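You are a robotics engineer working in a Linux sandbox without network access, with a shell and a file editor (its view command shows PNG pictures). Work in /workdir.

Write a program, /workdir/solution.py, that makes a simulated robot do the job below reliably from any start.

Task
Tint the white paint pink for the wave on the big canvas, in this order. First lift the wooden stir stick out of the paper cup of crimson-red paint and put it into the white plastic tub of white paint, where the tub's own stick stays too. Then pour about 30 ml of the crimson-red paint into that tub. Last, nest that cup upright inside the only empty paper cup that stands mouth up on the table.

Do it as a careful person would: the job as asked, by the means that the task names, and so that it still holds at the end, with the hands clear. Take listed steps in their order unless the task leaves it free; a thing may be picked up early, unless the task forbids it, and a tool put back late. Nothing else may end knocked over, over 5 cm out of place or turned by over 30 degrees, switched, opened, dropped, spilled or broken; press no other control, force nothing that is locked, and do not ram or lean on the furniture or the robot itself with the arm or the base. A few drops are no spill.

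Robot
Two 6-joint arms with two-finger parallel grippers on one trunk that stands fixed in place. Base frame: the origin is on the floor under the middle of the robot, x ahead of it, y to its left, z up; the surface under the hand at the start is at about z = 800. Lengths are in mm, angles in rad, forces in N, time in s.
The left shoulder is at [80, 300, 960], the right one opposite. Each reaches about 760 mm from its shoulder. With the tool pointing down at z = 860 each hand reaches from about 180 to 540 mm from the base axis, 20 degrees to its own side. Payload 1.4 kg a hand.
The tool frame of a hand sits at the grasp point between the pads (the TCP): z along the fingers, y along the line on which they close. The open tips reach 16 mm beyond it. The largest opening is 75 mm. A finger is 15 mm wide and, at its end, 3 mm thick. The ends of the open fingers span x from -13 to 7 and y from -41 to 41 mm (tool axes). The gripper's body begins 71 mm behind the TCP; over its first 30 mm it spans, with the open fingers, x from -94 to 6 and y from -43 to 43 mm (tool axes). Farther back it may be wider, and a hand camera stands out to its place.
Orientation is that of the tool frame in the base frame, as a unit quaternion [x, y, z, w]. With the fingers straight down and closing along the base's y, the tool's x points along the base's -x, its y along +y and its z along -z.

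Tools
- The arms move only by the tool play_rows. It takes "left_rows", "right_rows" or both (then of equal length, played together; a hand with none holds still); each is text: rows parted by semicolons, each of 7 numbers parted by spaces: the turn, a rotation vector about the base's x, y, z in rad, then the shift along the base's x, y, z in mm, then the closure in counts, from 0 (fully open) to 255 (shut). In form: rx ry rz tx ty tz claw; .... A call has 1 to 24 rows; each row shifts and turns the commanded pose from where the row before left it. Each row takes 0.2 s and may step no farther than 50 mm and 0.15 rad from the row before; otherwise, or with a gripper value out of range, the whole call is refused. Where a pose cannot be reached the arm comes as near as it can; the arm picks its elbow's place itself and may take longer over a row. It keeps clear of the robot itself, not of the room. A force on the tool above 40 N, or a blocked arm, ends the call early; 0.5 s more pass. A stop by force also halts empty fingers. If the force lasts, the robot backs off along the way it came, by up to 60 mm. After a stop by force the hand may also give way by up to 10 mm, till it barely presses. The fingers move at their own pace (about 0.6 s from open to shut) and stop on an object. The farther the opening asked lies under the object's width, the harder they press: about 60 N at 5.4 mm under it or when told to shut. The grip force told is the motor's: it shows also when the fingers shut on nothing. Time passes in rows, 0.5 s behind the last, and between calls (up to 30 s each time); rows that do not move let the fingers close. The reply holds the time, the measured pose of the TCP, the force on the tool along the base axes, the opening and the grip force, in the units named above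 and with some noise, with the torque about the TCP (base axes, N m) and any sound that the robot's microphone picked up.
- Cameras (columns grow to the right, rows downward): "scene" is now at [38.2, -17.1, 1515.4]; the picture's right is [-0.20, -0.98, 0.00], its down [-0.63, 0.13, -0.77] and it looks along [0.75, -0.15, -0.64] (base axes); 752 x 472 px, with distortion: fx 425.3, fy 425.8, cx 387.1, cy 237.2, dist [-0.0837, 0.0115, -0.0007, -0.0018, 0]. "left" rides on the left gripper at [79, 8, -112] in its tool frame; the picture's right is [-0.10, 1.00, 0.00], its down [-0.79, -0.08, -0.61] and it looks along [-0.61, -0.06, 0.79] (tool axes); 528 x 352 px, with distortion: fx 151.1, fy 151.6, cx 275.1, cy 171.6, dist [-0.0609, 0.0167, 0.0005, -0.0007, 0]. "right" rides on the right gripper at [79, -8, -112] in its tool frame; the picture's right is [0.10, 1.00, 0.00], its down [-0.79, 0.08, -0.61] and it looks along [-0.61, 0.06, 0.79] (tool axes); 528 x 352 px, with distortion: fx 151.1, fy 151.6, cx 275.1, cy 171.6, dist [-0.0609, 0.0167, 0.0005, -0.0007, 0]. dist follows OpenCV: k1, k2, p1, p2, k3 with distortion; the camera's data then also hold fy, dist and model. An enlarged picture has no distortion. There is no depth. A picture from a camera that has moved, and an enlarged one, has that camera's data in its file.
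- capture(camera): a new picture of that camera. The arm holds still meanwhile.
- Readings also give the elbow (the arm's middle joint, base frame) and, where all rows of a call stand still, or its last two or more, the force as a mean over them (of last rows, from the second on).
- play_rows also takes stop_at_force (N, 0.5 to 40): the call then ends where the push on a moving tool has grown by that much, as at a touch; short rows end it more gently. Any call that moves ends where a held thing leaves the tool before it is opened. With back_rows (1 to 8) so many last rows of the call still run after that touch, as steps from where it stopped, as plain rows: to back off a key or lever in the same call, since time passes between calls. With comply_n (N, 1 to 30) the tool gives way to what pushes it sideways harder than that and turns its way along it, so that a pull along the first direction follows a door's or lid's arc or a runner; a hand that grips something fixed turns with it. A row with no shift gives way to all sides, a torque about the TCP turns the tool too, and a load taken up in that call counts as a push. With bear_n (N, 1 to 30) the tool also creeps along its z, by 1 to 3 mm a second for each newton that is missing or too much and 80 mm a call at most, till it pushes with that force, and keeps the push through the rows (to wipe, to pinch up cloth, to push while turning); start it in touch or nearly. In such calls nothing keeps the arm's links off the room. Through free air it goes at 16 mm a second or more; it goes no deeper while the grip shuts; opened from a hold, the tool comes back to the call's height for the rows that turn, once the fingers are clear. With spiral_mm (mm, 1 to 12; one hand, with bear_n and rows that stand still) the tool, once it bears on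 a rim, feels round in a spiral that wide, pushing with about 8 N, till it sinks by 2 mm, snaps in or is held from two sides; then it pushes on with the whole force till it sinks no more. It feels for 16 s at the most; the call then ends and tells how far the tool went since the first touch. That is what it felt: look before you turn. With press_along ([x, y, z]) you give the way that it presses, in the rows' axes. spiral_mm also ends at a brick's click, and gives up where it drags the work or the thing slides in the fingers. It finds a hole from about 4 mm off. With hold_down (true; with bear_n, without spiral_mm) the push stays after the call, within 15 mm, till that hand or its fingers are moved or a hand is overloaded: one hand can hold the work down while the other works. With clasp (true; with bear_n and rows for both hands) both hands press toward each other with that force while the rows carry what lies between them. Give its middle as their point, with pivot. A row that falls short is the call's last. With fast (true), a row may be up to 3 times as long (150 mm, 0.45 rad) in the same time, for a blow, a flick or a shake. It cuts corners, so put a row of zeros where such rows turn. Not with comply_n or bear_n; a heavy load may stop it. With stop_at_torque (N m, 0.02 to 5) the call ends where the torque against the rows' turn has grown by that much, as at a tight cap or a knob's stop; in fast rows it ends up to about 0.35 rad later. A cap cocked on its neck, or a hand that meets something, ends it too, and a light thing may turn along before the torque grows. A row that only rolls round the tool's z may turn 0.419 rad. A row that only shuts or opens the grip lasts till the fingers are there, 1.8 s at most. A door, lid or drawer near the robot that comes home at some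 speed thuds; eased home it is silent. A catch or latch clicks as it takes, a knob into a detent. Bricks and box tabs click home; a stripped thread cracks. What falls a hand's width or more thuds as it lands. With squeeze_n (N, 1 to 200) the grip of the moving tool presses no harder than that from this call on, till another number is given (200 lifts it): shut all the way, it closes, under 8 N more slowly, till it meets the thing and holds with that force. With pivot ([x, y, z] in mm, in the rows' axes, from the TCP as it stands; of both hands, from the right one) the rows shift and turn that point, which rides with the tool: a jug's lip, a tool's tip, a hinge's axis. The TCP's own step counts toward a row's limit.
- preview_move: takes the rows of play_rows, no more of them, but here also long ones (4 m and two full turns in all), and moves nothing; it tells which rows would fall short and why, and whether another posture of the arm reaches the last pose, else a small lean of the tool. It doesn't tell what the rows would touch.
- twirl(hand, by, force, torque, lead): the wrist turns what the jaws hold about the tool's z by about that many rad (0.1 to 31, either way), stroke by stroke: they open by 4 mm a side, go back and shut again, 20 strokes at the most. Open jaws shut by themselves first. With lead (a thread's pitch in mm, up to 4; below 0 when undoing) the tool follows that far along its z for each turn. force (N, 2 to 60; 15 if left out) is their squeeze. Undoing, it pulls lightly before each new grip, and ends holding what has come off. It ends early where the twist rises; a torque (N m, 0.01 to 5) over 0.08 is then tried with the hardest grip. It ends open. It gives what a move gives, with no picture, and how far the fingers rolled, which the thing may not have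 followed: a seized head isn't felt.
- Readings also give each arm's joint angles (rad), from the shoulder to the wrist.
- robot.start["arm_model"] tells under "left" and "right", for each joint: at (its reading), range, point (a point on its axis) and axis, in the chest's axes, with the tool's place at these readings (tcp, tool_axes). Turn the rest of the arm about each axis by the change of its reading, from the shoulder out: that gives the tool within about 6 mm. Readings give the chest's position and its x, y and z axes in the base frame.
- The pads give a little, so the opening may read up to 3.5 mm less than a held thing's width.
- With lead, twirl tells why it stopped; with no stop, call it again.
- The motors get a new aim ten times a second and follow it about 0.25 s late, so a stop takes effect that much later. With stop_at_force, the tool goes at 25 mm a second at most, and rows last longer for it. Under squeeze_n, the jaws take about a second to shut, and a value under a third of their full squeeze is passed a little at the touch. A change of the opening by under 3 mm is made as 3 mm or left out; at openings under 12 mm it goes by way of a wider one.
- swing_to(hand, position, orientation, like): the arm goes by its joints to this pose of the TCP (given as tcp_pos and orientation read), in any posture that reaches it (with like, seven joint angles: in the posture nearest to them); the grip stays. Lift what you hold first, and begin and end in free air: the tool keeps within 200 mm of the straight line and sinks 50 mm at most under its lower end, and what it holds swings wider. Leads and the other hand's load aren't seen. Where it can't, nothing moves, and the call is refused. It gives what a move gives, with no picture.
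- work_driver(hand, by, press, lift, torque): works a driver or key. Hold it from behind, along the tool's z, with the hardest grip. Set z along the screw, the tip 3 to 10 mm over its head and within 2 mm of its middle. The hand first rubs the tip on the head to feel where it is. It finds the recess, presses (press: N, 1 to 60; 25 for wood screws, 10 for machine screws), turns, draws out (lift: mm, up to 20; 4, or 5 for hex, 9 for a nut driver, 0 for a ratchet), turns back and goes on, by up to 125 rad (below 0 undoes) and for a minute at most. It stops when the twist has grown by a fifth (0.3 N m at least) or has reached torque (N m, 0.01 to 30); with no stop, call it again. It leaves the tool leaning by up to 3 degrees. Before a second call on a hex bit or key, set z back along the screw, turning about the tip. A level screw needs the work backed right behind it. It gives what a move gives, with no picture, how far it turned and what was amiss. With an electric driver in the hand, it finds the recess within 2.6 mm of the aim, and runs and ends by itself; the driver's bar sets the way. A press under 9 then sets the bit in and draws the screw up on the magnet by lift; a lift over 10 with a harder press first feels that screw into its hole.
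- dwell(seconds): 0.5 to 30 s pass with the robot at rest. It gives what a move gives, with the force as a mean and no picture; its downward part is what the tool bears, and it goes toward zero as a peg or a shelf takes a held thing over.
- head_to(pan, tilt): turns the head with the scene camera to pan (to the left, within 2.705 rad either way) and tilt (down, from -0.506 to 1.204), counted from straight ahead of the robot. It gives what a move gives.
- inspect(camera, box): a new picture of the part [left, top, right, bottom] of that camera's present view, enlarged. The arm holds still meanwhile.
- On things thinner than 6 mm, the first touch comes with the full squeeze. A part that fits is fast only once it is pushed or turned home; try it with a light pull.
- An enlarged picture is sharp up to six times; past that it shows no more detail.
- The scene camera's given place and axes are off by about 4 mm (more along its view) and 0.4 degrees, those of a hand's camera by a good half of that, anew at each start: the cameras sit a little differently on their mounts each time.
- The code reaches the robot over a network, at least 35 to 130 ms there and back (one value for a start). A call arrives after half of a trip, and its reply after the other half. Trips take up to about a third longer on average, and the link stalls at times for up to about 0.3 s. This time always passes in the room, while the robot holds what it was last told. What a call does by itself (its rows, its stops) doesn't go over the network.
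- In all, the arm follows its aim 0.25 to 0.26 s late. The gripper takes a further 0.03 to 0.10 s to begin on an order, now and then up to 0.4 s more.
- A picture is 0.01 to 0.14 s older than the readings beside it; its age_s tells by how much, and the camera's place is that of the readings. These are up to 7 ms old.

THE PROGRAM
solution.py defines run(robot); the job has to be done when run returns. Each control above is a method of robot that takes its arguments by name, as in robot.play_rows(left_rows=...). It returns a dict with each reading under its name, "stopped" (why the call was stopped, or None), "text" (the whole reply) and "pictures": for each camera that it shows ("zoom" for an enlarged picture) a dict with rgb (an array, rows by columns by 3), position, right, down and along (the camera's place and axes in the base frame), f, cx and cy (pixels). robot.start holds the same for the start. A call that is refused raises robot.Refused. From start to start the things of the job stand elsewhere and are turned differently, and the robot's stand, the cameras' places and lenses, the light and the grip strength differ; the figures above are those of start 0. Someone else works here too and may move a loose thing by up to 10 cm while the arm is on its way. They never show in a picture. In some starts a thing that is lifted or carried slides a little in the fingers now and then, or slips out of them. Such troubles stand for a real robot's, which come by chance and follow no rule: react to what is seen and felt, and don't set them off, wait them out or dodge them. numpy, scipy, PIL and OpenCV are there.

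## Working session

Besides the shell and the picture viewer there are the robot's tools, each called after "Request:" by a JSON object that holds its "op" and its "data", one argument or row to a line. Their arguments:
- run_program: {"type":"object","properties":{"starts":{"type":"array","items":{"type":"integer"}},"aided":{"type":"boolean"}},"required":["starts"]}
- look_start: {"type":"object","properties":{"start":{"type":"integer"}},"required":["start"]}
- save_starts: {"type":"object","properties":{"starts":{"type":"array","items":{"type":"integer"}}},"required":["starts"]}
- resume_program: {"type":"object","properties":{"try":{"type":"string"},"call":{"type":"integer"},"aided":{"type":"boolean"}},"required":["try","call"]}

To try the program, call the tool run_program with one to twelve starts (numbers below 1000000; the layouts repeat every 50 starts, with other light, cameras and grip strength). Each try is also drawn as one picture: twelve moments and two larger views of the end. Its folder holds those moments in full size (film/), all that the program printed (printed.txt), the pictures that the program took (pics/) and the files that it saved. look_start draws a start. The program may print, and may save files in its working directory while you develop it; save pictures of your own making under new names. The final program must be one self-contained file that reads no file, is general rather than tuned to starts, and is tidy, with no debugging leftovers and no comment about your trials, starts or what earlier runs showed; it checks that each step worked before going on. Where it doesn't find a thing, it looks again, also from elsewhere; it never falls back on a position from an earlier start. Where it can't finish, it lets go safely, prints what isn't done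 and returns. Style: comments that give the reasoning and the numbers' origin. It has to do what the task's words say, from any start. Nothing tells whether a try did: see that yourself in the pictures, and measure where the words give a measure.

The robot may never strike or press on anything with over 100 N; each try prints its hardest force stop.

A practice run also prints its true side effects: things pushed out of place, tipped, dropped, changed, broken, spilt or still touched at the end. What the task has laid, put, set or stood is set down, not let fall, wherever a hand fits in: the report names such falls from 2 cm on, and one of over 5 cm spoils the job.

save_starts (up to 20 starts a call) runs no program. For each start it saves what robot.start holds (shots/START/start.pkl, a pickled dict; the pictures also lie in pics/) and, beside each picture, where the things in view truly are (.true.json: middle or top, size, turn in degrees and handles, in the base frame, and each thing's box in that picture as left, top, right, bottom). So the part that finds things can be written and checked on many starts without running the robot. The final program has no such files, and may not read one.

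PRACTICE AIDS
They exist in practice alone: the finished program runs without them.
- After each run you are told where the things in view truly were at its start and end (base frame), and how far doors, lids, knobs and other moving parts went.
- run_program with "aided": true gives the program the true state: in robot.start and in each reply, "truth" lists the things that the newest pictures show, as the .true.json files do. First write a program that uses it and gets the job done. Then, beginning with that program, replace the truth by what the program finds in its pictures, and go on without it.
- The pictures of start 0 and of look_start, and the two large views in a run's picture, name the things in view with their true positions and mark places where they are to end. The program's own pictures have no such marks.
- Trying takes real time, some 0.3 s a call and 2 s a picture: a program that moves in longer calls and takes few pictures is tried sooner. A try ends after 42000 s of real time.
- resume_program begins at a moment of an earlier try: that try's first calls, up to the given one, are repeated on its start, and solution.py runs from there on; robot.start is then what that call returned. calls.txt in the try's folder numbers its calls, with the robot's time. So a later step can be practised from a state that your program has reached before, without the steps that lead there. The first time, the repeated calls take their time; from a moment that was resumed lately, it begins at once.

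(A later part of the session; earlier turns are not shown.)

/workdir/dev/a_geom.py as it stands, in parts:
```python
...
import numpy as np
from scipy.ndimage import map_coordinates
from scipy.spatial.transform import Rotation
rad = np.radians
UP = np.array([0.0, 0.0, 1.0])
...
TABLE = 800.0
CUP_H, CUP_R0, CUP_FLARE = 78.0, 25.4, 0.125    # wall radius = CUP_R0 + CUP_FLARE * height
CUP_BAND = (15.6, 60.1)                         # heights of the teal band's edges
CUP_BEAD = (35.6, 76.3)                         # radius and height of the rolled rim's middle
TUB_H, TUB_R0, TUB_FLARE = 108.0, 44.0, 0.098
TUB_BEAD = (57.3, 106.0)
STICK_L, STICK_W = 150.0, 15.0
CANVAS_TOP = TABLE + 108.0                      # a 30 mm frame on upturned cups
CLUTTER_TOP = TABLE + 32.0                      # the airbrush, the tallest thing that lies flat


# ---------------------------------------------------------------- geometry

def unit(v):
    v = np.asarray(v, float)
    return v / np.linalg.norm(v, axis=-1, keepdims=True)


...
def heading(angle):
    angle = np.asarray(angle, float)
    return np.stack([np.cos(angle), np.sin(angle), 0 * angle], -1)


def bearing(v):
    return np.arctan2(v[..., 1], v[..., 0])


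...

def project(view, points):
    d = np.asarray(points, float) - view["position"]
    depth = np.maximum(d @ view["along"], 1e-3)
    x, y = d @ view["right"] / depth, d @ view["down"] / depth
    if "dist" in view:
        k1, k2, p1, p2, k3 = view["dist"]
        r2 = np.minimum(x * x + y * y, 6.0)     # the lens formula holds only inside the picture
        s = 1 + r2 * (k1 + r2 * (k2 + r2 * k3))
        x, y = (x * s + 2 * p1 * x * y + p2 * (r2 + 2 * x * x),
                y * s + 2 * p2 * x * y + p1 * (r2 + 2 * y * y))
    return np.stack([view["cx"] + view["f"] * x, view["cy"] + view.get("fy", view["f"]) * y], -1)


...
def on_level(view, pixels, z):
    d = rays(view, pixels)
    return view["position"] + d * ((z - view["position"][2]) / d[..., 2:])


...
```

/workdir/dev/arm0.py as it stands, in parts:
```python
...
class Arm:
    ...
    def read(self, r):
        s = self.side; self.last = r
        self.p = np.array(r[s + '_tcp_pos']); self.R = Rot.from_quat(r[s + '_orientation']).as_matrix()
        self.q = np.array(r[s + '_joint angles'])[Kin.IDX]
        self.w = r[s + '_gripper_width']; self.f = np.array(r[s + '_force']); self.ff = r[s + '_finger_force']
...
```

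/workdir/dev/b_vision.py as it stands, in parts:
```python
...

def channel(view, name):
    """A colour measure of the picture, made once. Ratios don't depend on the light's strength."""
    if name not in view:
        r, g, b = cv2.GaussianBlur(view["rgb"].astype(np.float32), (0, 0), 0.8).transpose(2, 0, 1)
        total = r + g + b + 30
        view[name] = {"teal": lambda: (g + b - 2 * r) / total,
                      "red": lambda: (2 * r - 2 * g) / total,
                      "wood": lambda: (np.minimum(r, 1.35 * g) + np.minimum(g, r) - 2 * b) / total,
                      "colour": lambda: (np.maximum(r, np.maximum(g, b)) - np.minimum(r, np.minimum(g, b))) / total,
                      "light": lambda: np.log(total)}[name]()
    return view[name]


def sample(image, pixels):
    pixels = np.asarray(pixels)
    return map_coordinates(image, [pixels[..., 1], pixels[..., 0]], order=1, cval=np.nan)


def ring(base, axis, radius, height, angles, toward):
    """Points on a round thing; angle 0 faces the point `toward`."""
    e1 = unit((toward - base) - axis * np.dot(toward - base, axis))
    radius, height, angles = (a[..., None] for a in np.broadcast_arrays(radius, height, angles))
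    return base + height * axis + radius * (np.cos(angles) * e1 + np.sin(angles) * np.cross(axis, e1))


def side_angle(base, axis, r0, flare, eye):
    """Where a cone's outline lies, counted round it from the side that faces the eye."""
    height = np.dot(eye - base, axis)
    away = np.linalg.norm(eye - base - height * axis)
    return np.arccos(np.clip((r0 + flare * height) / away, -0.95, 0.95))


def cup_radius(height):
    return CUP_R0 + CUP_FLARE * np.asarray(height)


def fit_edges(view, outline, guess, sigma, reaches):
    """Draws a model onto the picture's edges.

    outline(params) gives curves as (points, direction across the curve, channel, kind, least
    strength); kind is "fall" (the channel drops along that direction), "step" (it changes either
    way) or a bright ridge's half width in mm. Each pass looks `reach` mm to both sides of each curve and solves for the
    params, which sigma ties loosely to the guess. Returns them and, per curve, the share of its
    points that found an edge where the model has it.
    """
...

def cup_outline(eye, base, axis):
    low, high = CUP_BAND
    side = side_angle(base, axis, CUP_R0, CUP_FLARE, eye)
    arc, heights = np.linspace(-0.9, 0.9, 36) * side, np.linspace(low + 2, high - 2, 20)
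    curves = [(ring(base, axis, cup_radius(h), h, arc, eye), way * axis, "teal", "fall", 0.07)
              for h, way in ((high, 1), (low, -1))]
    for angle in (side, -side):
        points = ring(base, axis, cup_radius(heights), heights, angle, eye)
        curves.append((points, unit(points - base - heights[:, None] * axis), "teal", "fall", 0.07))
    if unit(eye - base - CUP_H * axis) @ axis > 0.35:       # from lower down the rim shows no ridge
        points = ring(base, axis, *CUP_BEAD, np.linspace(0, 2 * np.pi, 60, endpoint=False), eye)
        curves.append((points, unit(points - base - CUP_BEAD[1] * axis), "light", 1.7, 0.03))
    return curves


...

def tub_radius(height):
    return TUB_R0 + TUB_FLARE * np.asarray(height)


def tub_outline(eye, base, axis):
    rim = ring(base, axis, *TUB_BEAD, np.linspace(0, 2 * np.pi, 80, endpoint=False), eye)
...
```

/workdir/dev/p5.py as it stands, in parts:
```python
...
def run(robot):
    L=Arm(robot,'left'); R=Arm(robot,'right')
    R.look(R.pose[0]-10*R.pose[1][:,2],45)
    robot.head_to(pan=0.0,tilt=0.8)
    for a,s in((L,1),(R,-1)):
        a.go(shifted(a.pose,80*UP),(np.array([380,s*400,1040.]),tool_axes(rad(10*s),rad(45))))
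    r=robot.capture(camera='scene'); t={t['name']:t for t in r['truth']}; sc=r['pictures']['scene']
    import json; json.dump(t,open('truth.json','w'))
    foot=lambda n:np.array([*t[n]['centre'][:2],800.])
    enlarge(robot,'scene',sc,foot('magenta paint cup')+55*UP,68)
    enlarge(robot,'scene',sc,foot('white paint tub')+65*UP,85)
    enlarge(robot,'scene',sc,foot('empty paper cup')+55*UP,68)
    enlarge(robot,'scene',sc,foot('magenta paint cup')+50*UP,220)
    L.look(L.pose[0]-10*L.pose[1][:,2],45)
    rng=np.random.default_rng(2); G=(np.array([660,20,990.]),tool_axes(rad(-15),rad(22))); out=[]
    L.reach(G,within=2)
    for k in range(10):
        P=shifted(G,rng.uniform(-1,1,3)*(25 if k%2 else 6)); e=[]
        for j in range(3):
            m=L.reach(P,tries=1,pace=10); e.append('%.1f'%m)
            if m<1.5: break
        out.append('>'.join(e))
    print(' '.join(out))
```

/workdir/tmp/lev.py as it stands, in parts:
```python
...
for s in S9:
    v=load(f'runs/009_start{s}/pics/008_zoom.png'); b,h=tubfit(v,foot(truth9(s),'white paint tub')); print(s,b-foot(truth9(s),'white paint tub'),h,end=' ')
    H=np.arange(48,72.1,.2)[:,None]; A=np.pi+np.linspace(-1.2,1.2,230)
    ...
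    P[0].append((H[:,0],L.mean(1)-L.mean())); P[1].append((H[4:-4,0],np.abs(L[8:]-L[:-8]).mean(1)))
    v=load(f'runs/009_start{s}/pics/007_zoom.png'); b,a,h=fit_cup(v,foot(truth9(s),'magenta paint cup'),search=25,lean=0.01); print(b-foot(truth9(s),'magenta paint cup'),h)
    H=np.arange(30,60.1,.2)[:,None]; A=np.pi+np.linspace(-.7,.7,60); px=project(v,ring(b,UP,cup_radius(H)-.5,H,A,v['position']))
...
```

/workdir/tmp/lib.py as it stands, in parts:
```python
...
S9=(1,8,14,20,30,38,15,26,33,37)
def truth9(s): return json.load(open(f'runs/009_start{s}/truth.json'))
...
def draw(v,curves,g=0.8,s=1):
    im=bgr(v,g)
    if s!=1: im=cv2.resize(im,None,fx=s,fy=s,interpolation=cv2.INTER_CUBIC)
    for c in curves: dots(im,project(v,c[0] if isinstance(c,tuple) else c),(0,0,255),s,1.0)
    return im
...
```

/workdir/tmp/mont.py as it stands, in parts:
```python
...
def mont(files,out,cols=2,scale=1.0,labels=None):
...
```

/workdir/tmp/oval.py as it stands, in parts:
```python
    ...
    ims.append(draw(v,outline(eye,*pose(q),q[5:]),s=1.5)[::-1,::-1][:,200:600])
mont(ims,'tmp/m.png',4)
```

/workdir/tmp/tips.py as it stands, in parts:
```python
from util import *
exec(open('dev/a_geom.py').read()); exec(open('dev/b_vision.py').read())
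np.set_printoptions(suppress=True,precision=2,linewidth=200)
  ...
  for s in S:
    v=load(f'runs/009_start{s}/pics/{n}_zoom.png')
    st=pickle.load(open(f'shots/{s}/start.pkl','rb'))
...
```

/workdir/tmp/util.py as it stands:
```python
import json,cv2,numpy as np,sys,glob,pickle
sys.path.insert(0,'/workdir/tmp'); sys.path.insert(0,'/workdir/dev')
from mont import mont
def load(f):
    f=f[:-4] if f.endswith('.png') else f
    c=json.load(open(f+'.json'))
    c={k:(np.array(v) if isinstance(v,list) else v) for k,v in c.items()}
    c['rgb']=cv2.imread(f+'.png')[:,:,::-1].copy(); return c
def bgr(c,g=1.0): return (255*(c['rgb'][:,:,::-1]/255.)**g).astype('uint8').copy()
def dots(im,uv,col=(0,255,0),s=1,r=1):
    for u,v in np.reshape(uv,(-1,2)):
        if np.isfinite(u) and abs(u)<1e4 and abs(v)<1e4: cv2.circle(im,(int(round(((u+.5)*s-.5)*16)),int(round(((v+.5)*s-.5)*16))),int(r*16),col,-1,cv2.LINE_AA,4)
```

```bash
cd /workdir; python3 - <<'E'
s=open('dev/b_vision.py').read()
a=s.index('def cup_outline')
s=s[:a]+'''def fit_round(view, outline, base, axis, place, lean, reaches):
    """Fits a round thing's foot and axis, known to `place` mm and `lean` rad; also gives the hits."""
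    e1 = unit(np.cross(axis, view["position"] - base))
    e2, middle = np.cross(axis, e1), base + 40 * axis

    def pose(q):
        tilted = unit(axis + q[3] * e1 + q[4] * e2)
        return middle + q[:3] - 40 * tilted, tilted

    q, hits = fit_edges(view, lambda q: outline(view["position"], *pose(q)), np.zeros(5),
                        np.r_[np.broadcast_to(place, 3), lean, lean], reaches)
    return (*pose(q), hits)


def best_place(view, score, base, search):
    """The foot within `search` mm of base for which score(feet) is highest, the nearer the better."""
    look = unit(base + 40 * UP - view["position"])
    side = unit(np.cross(look, UP))
    steps = np.linspace(-search, search, 25)
    grid = np.stack(np.meshgrid(steps, steps, steps[::6] * 0.7), -1).reshape(-1, 3)
    feet = base + grid @ np.array([side, np.cross(look, side), look])
    scores = score(feet) - 0.1 * ((grid / search) ** 2).mean(1)
    return feet[scores.argmax()], scores.max()


def cup_outline(eye, base, axis):
    low, high = CUP_BAND
    side = side_angle(base, axis, CUP_R0, CUP_FLARE, eye)
    arc, heights = np.linspace(-0.9, 0.9, 36) * side, np.linspace(low + 2, high - 2, 20)
    curves = [(ring(base, axis, cup_radius(h), h, arc, eye), way * axis, "teal", "fall", 0.07)
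              for h, way in ((high, 1), (low, -1))]
    for angle in (side, -side):
        points = ring(base, axis, cup_radius(heights), heights, angle, eye)
        curves.append((points, unit(points - base - heights[:, None] * axis), "teal", "fall", 0.07))
    return curves


def cup_rim(eye, base, axis):
    points = ring(base, axis, *CUP_BEAD, np.linspace(0, 2 * np.pi, 60, endpoint=False), eye)
    return points, unit(points - base - CUP_BEAD[1] * axis), "light", 1.7, 0.03


def band_score(view, feet, axis=UP):
    """For each place of a cup's foot: how well a teal band between two white ones shows there."""
    middle, eye = feet.mean(0), view["position"]
    side = side_angle(middle, axis, CUP_R0, CUP_FLARE, eye)
    angles = np.linspace(-0.8, 0.8, 7) * side

    def teal(radius, heights, angles):
        offsets = ring(middle, axis, radius, heights, angles, eye).reshape(-1, 3) - middle
        values = sample(channel(view, "teal"), project(view, feet[:, None] + offsets))
        return np.clip((np.nan_to_num(values, nan=0.17) - 0.1) / 0.14, 0, 1).mean(1)

    inner, outer = np.array([[20.0], [38.0], [56.0]]), np.array([[5.0], [11.0], [65.0], [70.0]])
    beside = teal(cup_radius(inner) + 5, inner, np.array([side, -side]))
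    return teal(cup_radius(inner), inner, angles) - teal(cup_radius(outer), outer, angles) - 0.4 * beside


def fit_cup(view, base, axis=UP, search=25.0, lean=0.2):
    """The standing cup near base. From low down its rim shows no ridge and is left out."""
    base = best_place(view, lambda feet: band_score(view, feet, axis), base, search)[0]
    from_above = unit(view["position"] - base - CUP_H * axis) @ axis > 0.35
    return fit_round(view, lambda *pose: cup_outline(*pose) + [cup_rim(*pose)] * from_above,
                     base, axis, 30.0, lean, (8, 6, 4, 3, 2, 1.5, 1.5))


def fit_held_cup(view, base, axis, closing, width):
    """The cup between the fingers, which flatten it to their width along the line of closing."""
    def outline(eye, base, axis):
        arc = np.linspace(-0.85, 0.85, 30) * side_angle(base, axis, CUP_R0, CUP_FLARE, eye)
        foot = ring(base, axis, CUP_R0, 0.0, arc, eye), -axis, "light", "step", 0.05
        y = unit(closing - axis * (closing @ axis))
        return [(points - np.outer((points - base) @ y, y) * max(1 - width / CUP_WIDTH, 0), *rest)
                for points, *rest in cup_outline(eye, base, axis) + [foot]]

    base = best_place(view, lambda feet: band_score(view, feet, axis), base, 15.0)[0]
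    return fit_round(view, outline, base, axis, 15.0, 0.3, (10, 8, 6, 4, 3, 2, 1.5, 1.5))


def tub_outline(eye, base, axis):
    rim = ring(base, axis, *TUB_BEAD, np.linspace(0, 2 * np.pi, 80, endpoint=False), eye)
    side, heights = side_angle(base, axis, TUB_R0, TUB_FLARE, eye), np.linspace(10, 68, 20)
    foot = ring(base, axis, tub_radius(1.0), 2.0, np.linspace(-0.85, 0.85, 30) * side, eye)
    curves = [(rim, unit(rim - base - TUB_BEAD[1] * axis), "light", 3.2, 0.03), (foot, -axis, "light", "fall", 0.04)]
    for angle in (side, -side):
        points = ring(base, axis, tub_radius(heights), heights, angle, eye)
        curves.append((points, unit(points - base - heights[:, None] * axis), "light", "fall", 0.04))
    return curves


def tub_score(view, feet):
    """For each place of the tub's foot: how well its bright rim and body show there."""
    middle, scores = feet.mean(0), []
    for points, across, _, kind, _ in tub_outline(view["position"], middle, UP):
        def light(by):
            return sample(channel(view, "light"), project(view, feet[:, None] + (points + by * across - middle)[::2]))

        contrast = light(-4) - light(4) if kind == "fall" else light(0) - np.maximum(light(-6), light(6))
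        scores.append(np.clip(np.nan_to_num(contrast) / 0.15, -0.3, 1).mean(1))
    return np.average(scores, 0, weights=[3, 1, 1, 1])


def fit_tub(view, base, search=25.0, lean=0.2):
    base = best_place(view, lambda feet: tub_score(view, feet), base, search)[0]
    return fit_round(view, tub_outline, base, UP, 30.0, lean, (8, 6, 4, 3, 2, 1.5, 1.5))


def far_wall(view, base, radius, heights):
    """Pixels (height, angle) on the inside of the wall that faces the camera."""
    heights = np.asarray(heights, float)[:, None]
    angles = np.pi + np.linspace(-0.6, 0.6, 41)
    return project(view, ring(base, UP, radius(heights) - 0.5, heights, angles, view["position"]))


def paint_level(view, base, radius, low, high):
    """The height at which paint meets the far wall: the sharpest rise of green on the way up.

    Red and pink paint are darker in green than the stained wall, and white paint has a dark
    meniscus. The median along the wall passes over glints, runs and sticks.
    """
    heights = np.arange(low, high, 0.1)
    green = np.nanmedian(sample(channel(view, "green"), far_wall(view, base, radius, heights)), 1)
    rise = gaussian_filter1d(green, 5, order=1) - gaussian_filter1d(green, 25, order=1)
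    return heights[rise.argmax()]


def content(view, base):
    """What a standing cup holds: "red", "empty" or "other"."""
    low, high = (np.nanmedian([sample(plane, far_wall(view, base, cup_radius, heights))
                               for plane in view["rgb"].astype(float).transpose(2, 0, 1)], (1, 2)) + 5
                 for heights in ([19, 22, 25], [66, 69, 72]))
    if low[0] > 2.5 * low[1] and low[0] > 1.9 * low[2]:
        return "red"
    return "empty" if (low / high).min() > 0.5 else "other"


def stick_ends(base, lean, rest):
    """Foot and top of a stick that rests across a pot, leaning toward the azimuth `lean`."""
    out, height, slope = rest
    foot = base + out * heading(lean) + height * UP
    return foot, foot + STICK_L * (heading(lean) * np.cos(slope) + UP * np.sin(slope))


def stick_leans(view, base, rest):
    """The azimuths, the clearest first, toward which a stick's bare top stands out of a pot."""
    leans = rad(np.arange(0, 360, 2.0))
    foot, top = stick_ends(base, leans, rest)
    along = unit(top - foot)
    aside = unit(np.cross(along, top - view["position"]))

    def wood(down, by):
        points = top[:, None] - np.multiply.outer(down, along).transpose(1, 0, 2) + by * aside[:, None]
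        return np.nan_to_num(sample(channel(view, "wood"), project(view, points)))

    down = np.linspace(4, 36, 9)
    near = np.max([wood(down, by) for by in (-1.5, 0, 1.5)], 0)
    score = (near - np.maximum(wood(down, -12), wood(down, 12)).clip(0)).mean(1)
    score = gaussian_filter1d(score - 0.5 * wood(np.array([-6.0, -10.0]), 0).clip(0).mean(1), 2, mode="wrap")
    peaks = np.flatnonzero((score == maximum_filter1d(score, 17, mode="wrap")) & (score > 0.07))
    return list(leans[peaks[np.argsort(-score[peaks])]])


def fit_stick(view, foot, top, edge, bare, place, lean):
    """A stick seen from its face; `bare` mm of it show from the top down, and its red foot if all.

    Returns its foot, its top and the share of its outline that was seen.
    """
    along = unit(top - foot)
    face = np.cross(along, edge)

    def ends(q):
        up = unit(along + q[3] * edge + q[4] * face)
        return top + q[:3] - STICK_L * up, top + q[:3]

    def outline(q):
        low, high = ends(q)
        up, arc = unit(high - low), np.linspace(-1.0, 1.0, 12)[:, None]
        parts = [(high, up, np.linspace(8, min(bare, 85), 24), "wood")]
        parts += [(low, -up, np.linspace(8, 32, 12), "red")] * (bare >= STICK_L)
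        curves = []
        for end, out, lengths, name in parts:
            curves += [(end - lengths[:, None] * out + way * STICK_W / 2 * edge, way * edge, name, "fall", 0.05)
                       for way in (1, -1)]
            round_end = end + 5.5 * (np.cos(arc) - 1) * out + STICK_W / 2 * np.sin(arc) * edge
            curves.append((round_end, out, name, "fall", 0.05))
        return curves

    q, hits = fit_edges(view, outline, np.zeros(5), np.r_[np.full(3, place), lean, lean], (14, 10, 7, 5, 3, 2, 1.5))
    return (*ends(q), hits)


def top_view(view, name, z):
    """A channel of the picture laid flat on the level z, as a map of the table."""
    return sample(channel(view, name), project(view, MAP + z * UP))


def cup_guesses(view):
    """Feet of possible cups: each teal patch of the picture, tried as a cup's band."""
    count, _, stats, middles = cv2.connectedComponentsWithStats((channel(view, "teal") > 0.17).astype(np.uint8))
    found = []
    for (_, _, wide, high, area), middle in zip(stats[1:], middles[1:]):
        if area < 25 or max(wide, high) > 90:
            continue
        near = on_level(view, middle, TABLE + 38)
        foot = near + 24 * heading(bearing(near - view["position"])) - 38 * UP
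        if 200 < foot[0] < 1100 and abs(foot[1]) < 700:
            steps = np.arange(-36, 37, 4.0)
            feet = foot + np.stack(np.meshgrid(steps, steps, [0.0]), -1).reshape(-1, 3)
            scores = band_score(view, feet)
            found.append((scores.max(), feet[scores.argmax()]))
    guesses = []
    for score, foot in sorted(found, key=lambda f: -f[0]):
        if score > 0.35 and all(np.linalg.norm(foot - other) > 50 for other in guesses):
            guesses.append(foot)
    return guesses


def tub_guess(view):
    """The foot under the best bright ring of the tub's size at the height of its rim."""
    light = np.nan_to_num(top_view(view, "light", TABLE + TUB_BEAD[1])).astype(np.float32)
    score = 0
    for way in heading(np.linspace(0, 2 * np.pi, 32, endpoint=False)):
        inner, rim, outer = (cv2.warpAffine(light, np.array([[1, 0, -way[1] * r], [0, 1, -way[0] * r]]), light.shape[::-1])
                             for r in (TUB_BEAD[0] + np.array([-6.5, 0, 6.5])) / MAP_STEP)
        score = score + np.clip(rim - np.maximum(inner, outer), -0.05, 0.12)
    return MAP.reshape(-1, 3)[score.argmax()] + TABLE * UP


def find_canvas(view):
    """Middle and azimuth of the rectangle with the best edges round the most colour."""
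    light = cv2.GaussianBlur(top_view(view, "light", CANVAS_TOP).astype(np.float32), (0, 0), 1.5)
    edges = np.clip(np.nan_to_num(np.hypot(*np.gradient(light))) / 0.03, 0, 1)
    colour = (np.nan_to_num(top_view(view, "colour", CANVAS_TOP)) > 0.25).astype(np.float32)
    steps = np.arange(-130, 131) * MAP_STEP
    offsets = np.stack(np.meshgrid(steps, steps, [0.0], indexing="ij"), -1)[:, :, 0]
    best = []
    for azimuth in rad(np.arange(-90, 90, 1.5)):
        aside = to_rectangle(offsets, 0, azimuth, CANVAS_SIZE)
        border, inside = (np.abs(aside) < 5).astype(np.float32), (aside < 0).astype(np.float32)
        score = (cv2.filter2D(edges, -1, border / border.sum(), borderType=cv2.BORDER_CONSTANT)
                 + cv2.filter2D(colour, -1, inside / inside.sum(), borderType=cv2.BORDER_CONSTANT))
        best.append((score.max(), MAP.reshape(-1, 3)[score.argmax()], azimuth))
    return max(best, key=lambda b: b[0])[1:]


def clutter_map(view, near):
    """For each cell of the map, the way in mm to the nearest one that is not bare table top.

    Tools, hoses and the floor are less than half as bright as the top round the point `near`.
    """
    light = top_view(view, "light", (TABLE + CLUTTER_TOP) / 2 - 6)
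    table = np.nanpercentile(light[np.linalg.norm((MAP - near)[..., :2], axis=-1) < 200], 60)
    bare = np.nan_to_num(light - table, nan=-1) > -0.75
    return cv2.distanceTransform(bare.astype(np.uint8), cv2.DIST_L2, 5) * MAP_STEP
'''
s=s.replace('''                      "light": lambda: np.log(total)}''','''                      "green": lambda: np.log(g + 10),
                      "light": lambda: np.log(total)}''')
s=s.replace('''def fit_edges(''','''def tub_radius(height):
    return TUB_R0 + TUB_FLARE * np.asarray(height)


def fit_edges(''',1)
open('dev/b_vision.py','w').write(s)
s=open('dev/a_geom.py').read()
s=s.replace("import map_coordinates","import gaussian_filter1d, map_coordinates, maximum_filter1d")
s=s.replace("STICK_L, STICK_W = 150.0, 15.0\n","""STICK_L, STICK_W = 150.0, 15.0
# A stick at rest has its foot in the pot's far corner and lies on the rim: the foot's place along
# its lean, the foot's height and the slope.
STICK_IN_CUP, STICK_IN_TUB = (-22.0, 5.6, rad(55)), (-39.7, 4.4, rad(49))
CANVAS_SIZE = (487.0, 615.0)                    # as seen from the head, with its near side
""")
s=s.replace("CUP_BAND =","CUP_WIDTH = 70.0                                # between the fingers, before it gives\nCUP_BAND =")
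s=s.replace('''

# ---------------------------------------------------------------- geometry''','''
MAP_STEP = 3.0                                  # the table as a map: cell (i, j) lies at MAP[i, j]
MAP = np.stack(np.meshgrid(np.arange(150, 1300, MAP_STEP), np.arange(-900, 700, MAP_STEP), [0.0], indexing="ij"), -1)[:, :, 0]


# ---------------------------------------------------------------- geometry''')
s=s.replace('''def project(''','''def to_rectangle(points, middle, azimuth, size):
    """How far points lie beside a level rectangle; negative inside it."""
    d = points - middle
    return np.maximum(np.abs(d @ heading(azimuth)) - size[0] / 2, np.abs(d @ heading(azimuth + np.pi / 2)) - size[1] / 2)


def project(''',1)
open('dev/a_geom.py','w').write(s)
E
cat > tmp/sv.py <<'E'
from lib import *
import time
ims=[]
for s in S9:
    t=truth9(s); v=load(f'runs/009_start{s}/pics/006_scene.png'); t0=time.time()
    G=cup_guesses(v); tb=tub_guess(v); t1=time.time(); cv_,az=find_canvas(v); t2=time.time(); red=foot(t,'magenta paint cup'); cl=clutter_map(v,red)
    print(s,[tuple((g-red)[:2].round().astype(int).tolist()) for g in G],'tub',(tb-red)[:2],'canvas',(cv_-red)[:2],round(np.degrees(az)),'%.1f %.1f'%(t1-t0,t2-t1))
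    o=[]
    for n,name in (('007','magenta paint cup'),('009','empty paper cup')):
        z=load(f'runs/009_start{s}/pics/{n}_zoom.png'); b,a,h=fit_cup(z,foot(t,name),lean=.01)
        o+=[content(z,b),h.min().round(2),np.degrees(stick_leans(z,b,STICK_IN_CUP)).round()]
        if n=='007': o.append(round(paint_level(z,b,cup_radius,20,70),1))
    z=load(f'runs/009_start{s}/pics/008_zoom.png'); b,a,h=fit_tub(z,tb,lean=.01)
    print('    ',*o,'| tub',h,np.degrees(stick_leans(z,b,STICK_IN_TUB)).round(),round(paint_level(z,b,tub_radius,45,78),1))
    top=np.nan_to_num(top_view(v,'light',810)); im=(np.exp(top)/3).clip(0,255).astype('uint8')[...,None].repeat(3,2); im[cl==0,2]=200
    im[np.abs(to_rectangle(MAP,cv_,az,CANVAS_SIZE))<2]=(0,255,0); ims.append(im[::-1,::-1][:,100:430])
mont(ims,'tmp/m.png',5,.95,S9)
E
python3 tmp/sv.py
```

```text
1 [(84, 55), (-3, -4), (61, 204), (210, 35), (-36, -106)] tub [-186.  -65.] canvas [ 147. -383.] 0 0.2 4.2Traceback (most recent call last):
  File "/workdir/tmp/sv.py", line 10, in <module>
    z=load(f'runs/009_start{s}/pics/{n}_zoom.png'); b,a,h=fit_cup(z,foot(t,name),lean=.01)
                                                          ~~~~~~~^^^^^^^^^^^^^^^^^^^^^^^^^
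  File "<string>", line 166, in fit_cup
  File "<string>", line 113, in fit_round
  File "<string>", line 58, in fit_edges
  File "<string>", line 113, in <lambda>
  File "<string>", line 166, in <lambda>
TypeError: can't multiply sequence by non-int of type 'numpy.bool'
```

View /workdir/tmp/m.png

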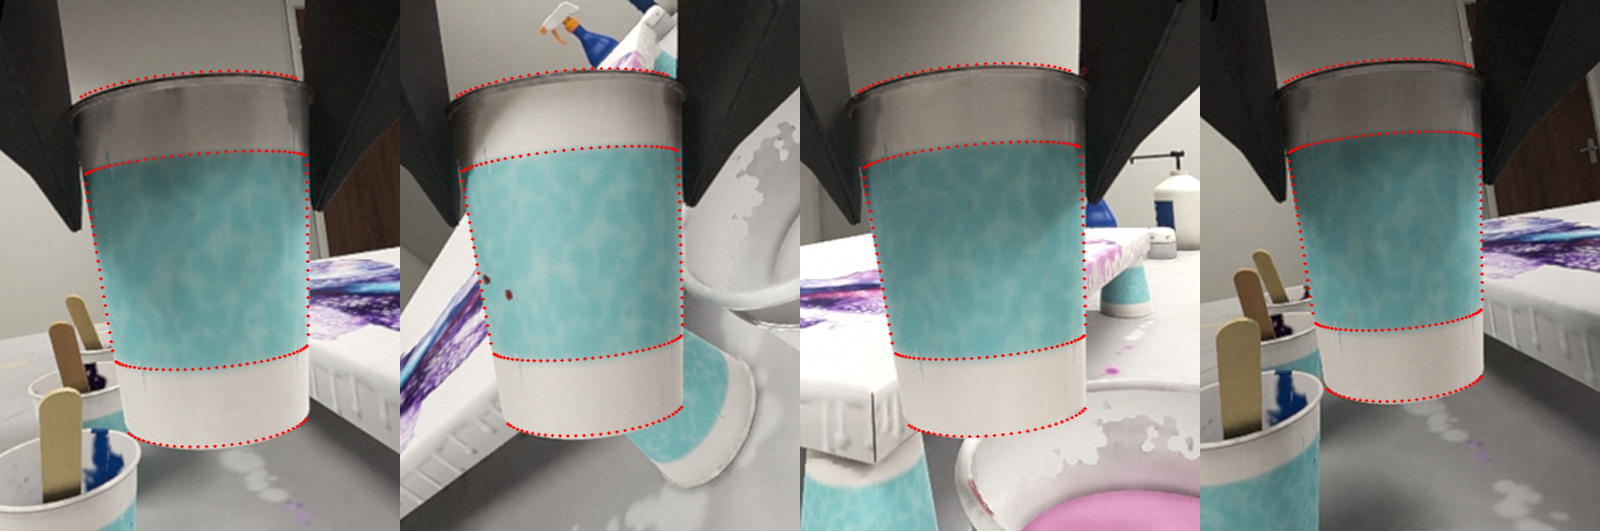

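```bash
cd /workdir; python3 - <<'E'
s=open('dev/b_vision.py').read()
s=s.replace("from_above = unit(view[\"position\"] - base - CUP_H * axis) @ axis > 0.35","from_above = bool(unit(view[\"position\"] - base - CUP_H * axis) @ axis > 0.35)")
a=s.index('def find_canvas'); b=s.index('def clutter_map')
s=s[:a]+'''def find_canvas(view):
    """Middle and azimuth of the rectangle with the best edges round the most colour."""
    light = cv2.GaussianBlur(top_view(view, "light", CANVAS_TOP).astype(np.float32), (0, 0), 1.5)
    edges = np.clip(np.nan_to_num(np.hypot(*np.gradient(light))) / 0.03, 0, 1)[::2, ::2]
    colour = (np.nan_to_num(top_view(view, "colour", CANVAS_TOP)) > 0.25).astype(np.float32)[::2, ::2]
    offsets, best = MAP[:262:2, :262:2] - MAP[130, 130], []
    for azimuth in rad(np.arange(-90, 90, 2)):
        aside = to_rectangle(offsets, 0, azimuth, CANVAS_SIZE)
        score = sum(cv2.filter2D(image, -1, mask / mask.sum(), borderType=cv2.BORDER_CONSTANT)
                    for image, mask in ((edges, np.abs(aside) < 6), (colour, aside < 0)))
        best.append((score.max(), MAP[::2, ::2].reshape(-1, 3)[score.argmax()], azimuth))
    return max(best, key=lambda b: b[0])[1:]


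'''+s[b:]
open('dev/b_vision.py','w').write(s)
E
python3 tmp/sv.py
```

```text
1 [(84, 55), (-3, -4), (61, 204), (210, 35), (-36, -106)] tub [-186.  -65.] canvas [ 147. -383.] 0 0.2 1.4
     red 0.9 [146.] 39.6 empty 0.9 [] | tub [0.94 1.   1.   0.95] [110.] 67.4
8 [(-43, -99), (214, 42), (87, 62), (475, -195), (1, 5)] tub [-188.  -56.] canvas [ 133. -365.] 0 0.2 1.1
     red 0.85 [152.] 44.0 empty 0.9 [] | tub [0.97 1.   0.95 0.95] [108.] 68.4
14 [(86, 59), (211, 36), (76, 153), (0, 0), (-36, -106)] tub [-187.  -65.] canvas [ 143. -371.] 0 0.2 1.1
     red 0.9 [150.] 38.1 empty 0.9 [] | tub [0.95 1.   0.95 0.95] [110.] 66.4
20 [(104, 45), (18, -12), (47, 171), (230, 24), (267, -280), (-21, -118)] tub [-170.  -71.] canvas [ 163. -395.] 0 0.2 1.2
     empty 0.9 [146.] 47.6 empty 0.95 [] | tub [0.94 1.   1.   1.  ] [112.] 66.0
30 [(220, 34), (90, 56), (7, -3), (-30, -110), (-16, 147)] tub [-178.  -64.] canvas [ 155. -385.] 0 0.2 1.1
     red 0.9 [148.] 43.1 empty 0.9 [] | tub [0.95 1.   0.95 0.95] [110.] 66.2
38 [(126, 132), (98, 39), (11, -19), (-29, -122), (221, 21)] tub [-177.  -76.] canvas [ 159. -403.] 0 0.2 1.1
     red 0.9 [146.  72.] 39.6 empty 0.9 [] | tub [0.94 1.   1.   1.  ] [110.] 65.8
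15 [(107, 54), (18, -4), (108, 180), (239, 34), (-15, -110), (395, -94)] tub [-168.  -66.] canvas [ 171. -387.] 0 0.2 1.1
     red 0.9 [146.] 38.1 empty 0.9 [] | tub [0.93 1.   1.   1.  ] [112.] 69.3
26 [(-49, -107), (202, 34), (78, 54), (-6, -2), (-31, 127), (278, -215)] tub [-193.  -65.] canvas [ 119. -371.] 2 0.2 1.1
     red 0.9 [152.] 48.1 empty 0.9 [] | tub [0.97 1.   0.95 0.95] [108.] 67.1
33 [(85, 52), (-1, -5), (-7, 130), (212, 32), (-32, -109)] tub [-185.  -65.] canvas [ 139. -377.] 0 0.2 1.3
     other 0.9 [148.] 41.7 empty 0.9 [] | tub [0.95 1.   1.   1.  ] [110.] 66.0
37 [(-43, -109), (111, 152), (-3, -6), (206, 28), (80, 48)] tub [-189.  -67.] canvas [ 129. -379.] -2 0.2 1.1
     red 0.9 [148.  66.] 41.7 empty 0.9 [] | tub [0.93 1.   1.   1.  ] [108.] 66.3
```

View /workdir/tmp/m.png

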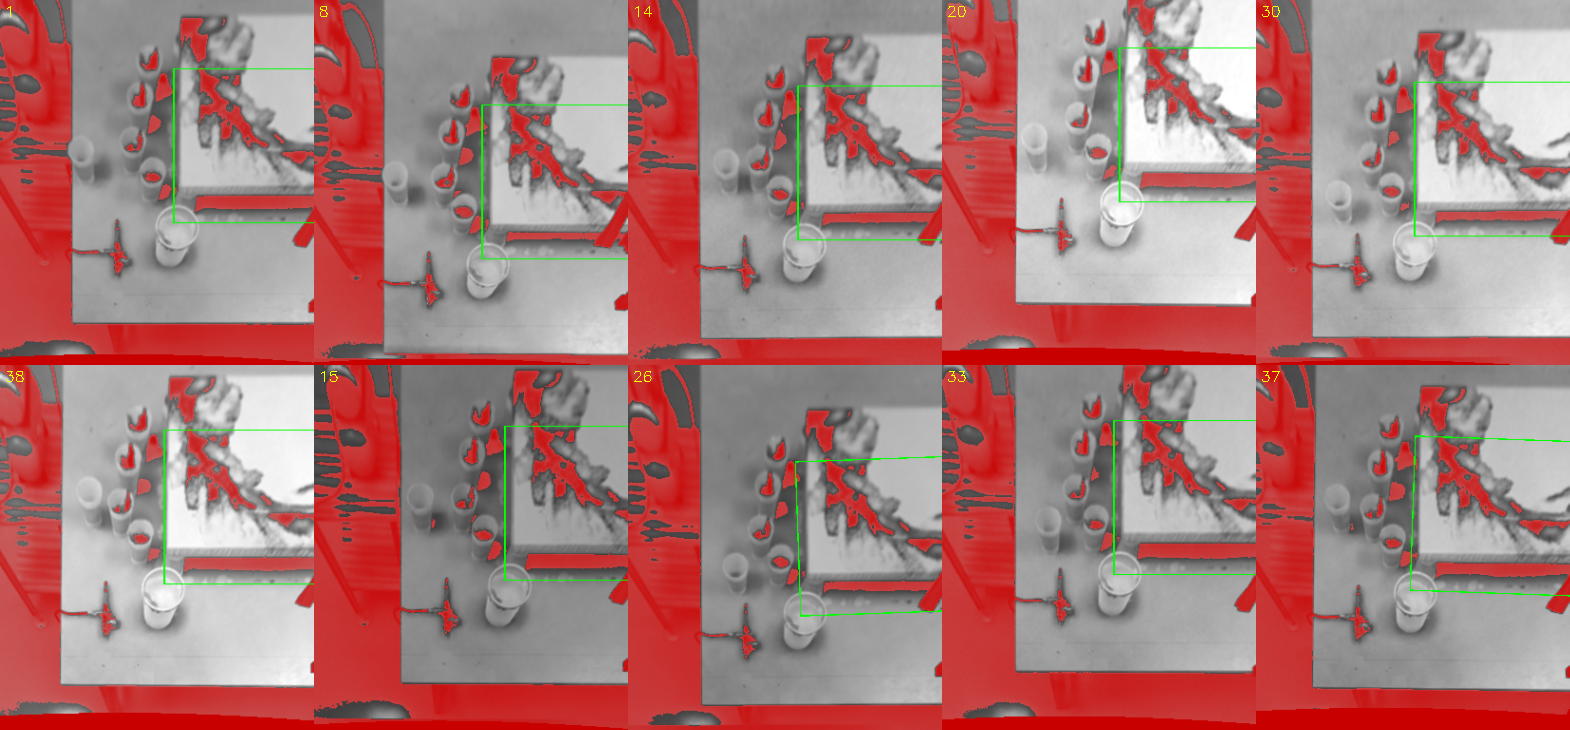

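```bash
cd /workdir; python3 - <<'E'
s=open('dev/b_vision.py').read()
a=s.index('def channel'); b=s.index('def sample')
s=s[:a]+'''def channel(view, name):
    """A colour measure of the picture, made once. Ratios don't depend on the light's strength."""
    if "planes" not in view:
        rgb = cv2.GaussianBlur(view["rgb"].astype(np.float32), (0, 0), 0.8)
        # Table, walls and cups are grey or white: what tint they show is the camera's cast.
        pixels = rgb[::4, ::4].reshape(-1, 3)
        grey = pixels[(np.ptp(pixels, axis=1) < 0.3 * pixels.max(1)) & (pixels.max(1) > 50)]
        cast = np.median(grey / grey.mean(1, keepdims=True), 0) if len(grey) > 200 else 1
        view["planes"] = (rgb / cast).transpose(2, 0, 1)
    if name not in view:
        r, g, b = view["planes"]
        total = r + g + b + 30
        view[name] = {"teal": lambda: (g + b - 2 * r) / total,
                      "red": lambda: 2 * (r - np.maximum(g, b)) / total,
                      "wood": lambda: (np.minimum(r, 1.35 * g) + np.minimum(g, r) - 2 * b) / total,
                      "colour": lambda: np.ptp(view["planes"], axis=0) / total,
                      "green": lambda: np.log(g + 10),
                      "light": lambda: np.log(total)}[name]()
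    return view[name]


'''+s[b:]
a=s.index('def far_wall'); b=s.index('def stick_ends')
s=s[:a]+'''def far_wall(view, name, base, radius, heights, spread):
    """A channel's values (height, angle) on the inside of the wall that faces the camera."""
    heights, angles = np.asarray(heights, float)[:, None], np.pi + np.linspace(-spread, spread, 61)
    points = ring(base, UP, radius(heights) - 0.5, heights, angles, view["position"])
    return sample(channel(view, name), project(view, points))


def coloured_level(view, base, radius, low, high):
    """The height at which red or pink paint meets the far wall: the sharpest rise of green.

    The stain above it fades slowly, and the median along the wall passes over glints and sticks.
    """
    heights = np.arange(low, high, 0.1)
    green = np.nanmedian(far_wall(view, "green", base, radius, heights, 0.55), 1)
    return heights[(gaussian_filter1d(green, 4, order=1) - gaussian_filter1d(green, 25, order=1)).argmax()]


def white_level(view, base):
    """The same for the white paint, which shows only by the thin glint of its meniscus."""
    heights = np.arange(45, 78, 0.1)
    light = np.nanmean(far_wall(view, "light", base, tub_radius, heights, 1.2), 1)
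    return heights[30 + gaussian_filter1d(light, 7, order=2)[30:-30].argmin()] + GLINT_DEPTH


def content(view, base):
    """What a standing cup holds, from its far wall as deep as that shows: "red", "empty" or "other"."""
    def wall(name, heights):
        return np.nanmedian(far_wall(view, name, base, cup_radius, heights, 0.35))

    deep = [29, 32, 35]
    if wall("red", deep) > 0.45:
        return "red"
    clean = wall("colour", deep) < 0.08 and wall("light", deep) > wall("light", [66, 69, 72]) - 0.6
    return "empty" if clean else "other"


'''+s[b:]
s=s.replace("out, height, slope = rest","out, height, slope, _ = rest")
a=s.index('    down = np.linspace(4, 36, 9)'); b=s.index('    peaks = ')
s=s[:a]+'''    # Both halves of the bare part have to show, or it is a stick that stands behind the pot.
    down = np.linspace(4, rest[3], 12)
    near = np.max([wood(down, by) for by in (-1.5, 0, 1.5)], 0)
    score = (near - np.maximum(wood(down, -12), wood(down, 12)).clip(0)).reshape(-1, 2, 6).mean(2).min(1)
    score = gaussian_filter1d(score - 0.5 * wood(np.array([-6.0, -10.0]), 0).clip(0).mean(1), 2, mode="wrap")
'''+s[b:]
open('dev/b_vision.py','w').write(s)
s=open('dev/a_geom.py').read()
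s=s.replace("""# its lean, the foot's height and the slope.
STICK_IN_CUP, STICK_IN_TUB = (-22.0, 5.6, rad(55)), (-39.7, 4.4, rad(49))""","""# its lean, the foot's height, the slope and the length that shows bare from any side.
STICK_IN_CUP, STICK_IN_TUB = (-22.0, 5.6, rad(55), 55.0), (-39.7, 4.4, rad(49), 32.0)
GLINT_DEPTH = 1.3                               # of the meniscus's glint under the paint's edge""")
open('dev/a_geom.py','w').write(s)
s=open('tmp/sv.py').read()
s=s.replace("paint_level(z,b,cup_radius,20,70)","coloured_level(z,b,cup_radius,25,70)").replace("paint_level(z,b,tub_radius,45,78)","white_level(z,b)").replace("cv_,az=find_canvas(v)","cv_,az=np.zeros(3),0")
s=s.replace("[tuple((g-red)[:2].round().astype(int).tolist()) for g in G],'tub',(tb-red)[:2],'canvas',(cv_-red)[:2],round(np.degrees(az)),'%.1f %.1f'%(t1-t0,t2-t1)","len(G),[round(min(np.linalg.norm(g-foot(t,n)) for g in G)) for n in ('magenta paint cup','empty paper cup')],end=''")
s+='''
z=load('runs/006_start6/pics/171_zoom.png'); b,a,h=fit_tub(z,np.array([460,-135,800.]),lean=.01); print(b,h,coloured_level(z,b,tub_radius,50,80),white_level(z,b),np.degrees(stick_leans(z,b,STICK_IN_TUB)))
'''
open('tmp/sv.py','w').write(s)
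E
python3 tmp/sv.py
cat > tmp/sv2.py <<'E'
from lib import *
for s in range(40):
    v=load(f'shots/{s}/pics/'+[f for f in __import__('os').listdir(f'shots/{s}/pics') if f.endswith('scene.png')][0]); T=json.load(open(glob.glob(f'shots/{s}/pics/*scene.true.json')[0]))
    T=T if isinstance(T,list) else T['things']; t={x['name']:x for x in T}
    G=cup_guesses(v); tb=tub_guess(v)
    e=[round(min([999]+[np.linalg.norm(g-foot(t,n)) for g in G])) for n in ('magenta paint cup','empty paper cup')]+[round(np.linalg.norm(tb-foot(t,'white paint tub')))]
    print(s,len(G),e,end=' | ')
E
python3 tmp/sv2.py
```

```text
1 5 [5, 2]     red 0.9 [146.] 39.6 empty 0.9 [] | tub [0.94 1.   1.   0.95] [110.] 65.0
8 6 [8, 7]     red 0.85 [152.] 44.0 empty 0.9 [] | tub [0.97 1.   0.95 0.95] [108.] 65.6
14 5 [1, 5]     red 0.9 [150.] 38.0 empty 0.9 [] | tub [0.95 1.   0.95 0.95] [110.] 65.3
20 5 [19, 23]     red 0.9 [146.] 47.6 empty 0.95 [] | tub [0.94 1.   1.   1.  ] [112.] 64.6
30 6 [8, 6]     red 0.9 [148.] 43.1 empty 0.9 [] | tub [0.95 1.   0.95 0.95] [110.] 65.1
38 5 [21, 18]     red 0.9 [146.] 39.6 empty 0.9 [] | tub [0.94 1.   1.   1.  ] [110.] 64.7
15 6 [19, 22]     red 0.9 [146.] 38.1 empty 0.9 [] | tub [0.93 1.   1.   1.  ] [112.] 64.4
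26 5 [14, 11]     red 0.9 [152.] 48.1 empty 0.9 [] | tub [0.96 1.   0.95 0.95] [108.] 65.6
33 5 [5, 6]     red 0.9 [146.] 41.7 empty 0.9 [] | tub [0.95 1.   1.   1.  ] [110.] 64.7
37 6 [9, 9]     red 0.9 [148.] 41.7 empty 0.9 [] | tub [0.93 1.   1.   1.  ] [108.] 65.0
[ 451.51 -131.8   801.36] [0.8  0.4  0.95 0.95] 70.40000000000029 72.50000000000037 [170. 118.]
0 6 [7, 7, 5] | 1 6 [5, 2, 3] | 2 6 [6, 8, 6] | 3 7 [7, 8, 8] | 4 6 [5, 6, 5] | 5 5 [5, 3, 3] | 6 6 [7, 6, 7] | 7 6 [5, 4, 5] | 8 7 [5, 5, 8] | 9 6 [5, 9, 3] | 10 6 [14, 14, 12] | 11 5 [13, 13, 12] | 12 6 [5, 7, 5] | 13 5 [3, 2, 4] | 14 6 [6, 8, 4] | 15 6 [20, 22, 16] | 16 7 [7, 7, 8] | 17 7 [7, 8, 7] | 18 6 [3, 3, 5] | 19 6 [7, 9, 6] | 20 5 [19, 20, 16] | 21 5 [5, 4, 3] | 22 6 [9, 10, 8] | 23 8 [6, 5, 6] | 24 6 [7, 7, 6] | 25 6 [5, 4, 4] | 26 5 [15, 16, 7] | 27 6 [4, 4, 5] | 28 6 [6, 6, 4] | 29 6 [9, 6, 5] | 30 7 [7, 9, 5] | 31 6 [3, 1, 1] | 32 6 [7, 7, 6] | 33 5 [7, 7, 6] | 34 7 [10, 11, 11] | 35 5 [3, 2, 3] | 36 7 [4, 11, 6] | 37 7 [11, 10, 6] | 38 7 [20, 22, 17] | 39 7 [7, 11, 4] | 
```

```bash
cd /workdir; cat > tmp/tips2.py <<'E'
from lib import *
def camtool(s,side,n):
    v=load(f'runs/009_start{s}/pics/{n}_zoom.png'); st=pickle.load(open(f'shots/{s}/start.pkl','rb'))
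    c=st['pictures'][side]; R=Rotation.from_quat(st[side+'_orientation']).as_matrix(); p=np.array(st[side+'_tcp_pos'])
    v['position']=R.T@(np.array(c['position'])-p)
    for k in('right','down','along'): v[k]=R.T@np.array(c[k])
    return v
def outline(q,sh):
    C=[]
    for w in (1,-1):
        t=np.linspace(0,1,20)[:,None]
        C.append((np.array([sh[0],w*37.5,10])*(1-t)+t*np.array([sh[1],w*37.5,-30])+q,np.array([0,w,0.]),'light','fall',0.2))
        C.append((np.array([6,w*sh[2],12])*(1-t)+t*np.array([6,w*sh[3],2])+q,np.array([0,-w,0.]),'light','fall',0.2))
    return C
if __name__=='__main__':
  V=[camtool(s,'right','001') for s in S9]; W=[camtool(s,'left','011') for s in S9]
  A=[fit_edges(v,lambda q:outline(np.r_[0,q[4],0],q),[-10,-40,41,46,0],[5,8,3,3,3],(5,4,3,2,1.5))[0] for v in V]; print(np.array(A).T); sh=np.mean(A,0); print(sh)
  ims=[]
  for v in V+W:
    q,h=fit_edges(v,lambda q:outline(q,sh),np.zeros(3),[2,2,2],(5,4,3,2,1.5)); print(q,h.min().round(2),end=' | '); ims.append(draw(v,outline(q,sh),.5))
  mont([ims[0],ims[5],ims[13]],'tmp/m.png',3)
E
python3 tmp/tips2.py
```

```text
[[-10.01 -15.21 -11.08  -7.39 -13.34 -16.73 -12.13 -12.75  -9.29  -3.84]
 [-37.64 -41.78 -37.15 -36.37 -40.07 -43.33 -39.19 -38.69 -36.82 -34.08]
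 [ 41.4   40.15  41.85  41.96  40.43  38.01  41.89  41.07  41.71  42.37]
 [ 43.14  41.91  43.63  43.83  42.2   39.94  43.64  42.79  43.5   44.18]
 [  0.46   0.53  -1.64   1.06  -2.64   3.     2.29   0.    -0.04   0.01]]
[-11.18 -38.51  41.08  42.88   0.3 ]
[ 0.49  0.43 -0.76] 1.0 | [-1.76  0.64  3.09] 1.0 | [ 0.86 -1.66  0.17] 1.0 | [ 1.59  0.93 -2.45] 1.0 | [-1.   -2.61  1.05] 1.0 | [-4.16  3.32  2.32] 1.0 | [0.61 2.23 1.54] 1.0 | [-0.25 -0.01  0.96] 1.0 | [ 1.01 -0.08 -1.32] 1.0 | [ 2.49 -0.17 -4.74] 0.95 | [-1.47  2.36 -3.28] 0.95 | [-2.35 -0.72 -2.75] 0.95 | [0.89 1.11 0.43] 1.0 | [ 2.76  1.28 -3.21] 1.0 | [-1.81 -2.24 -3.3 ] 0.85 | [ 3.27 -0.22 -1.82] 1.0 | [-0.95 -0.18 -0.27] 0.95 | [-2.84 -1.18  1.61] 1.0 | [-0.76  1.85 -0.17] 1.0 | [-3.06  0.43 -1.63] 0.95 | 
```

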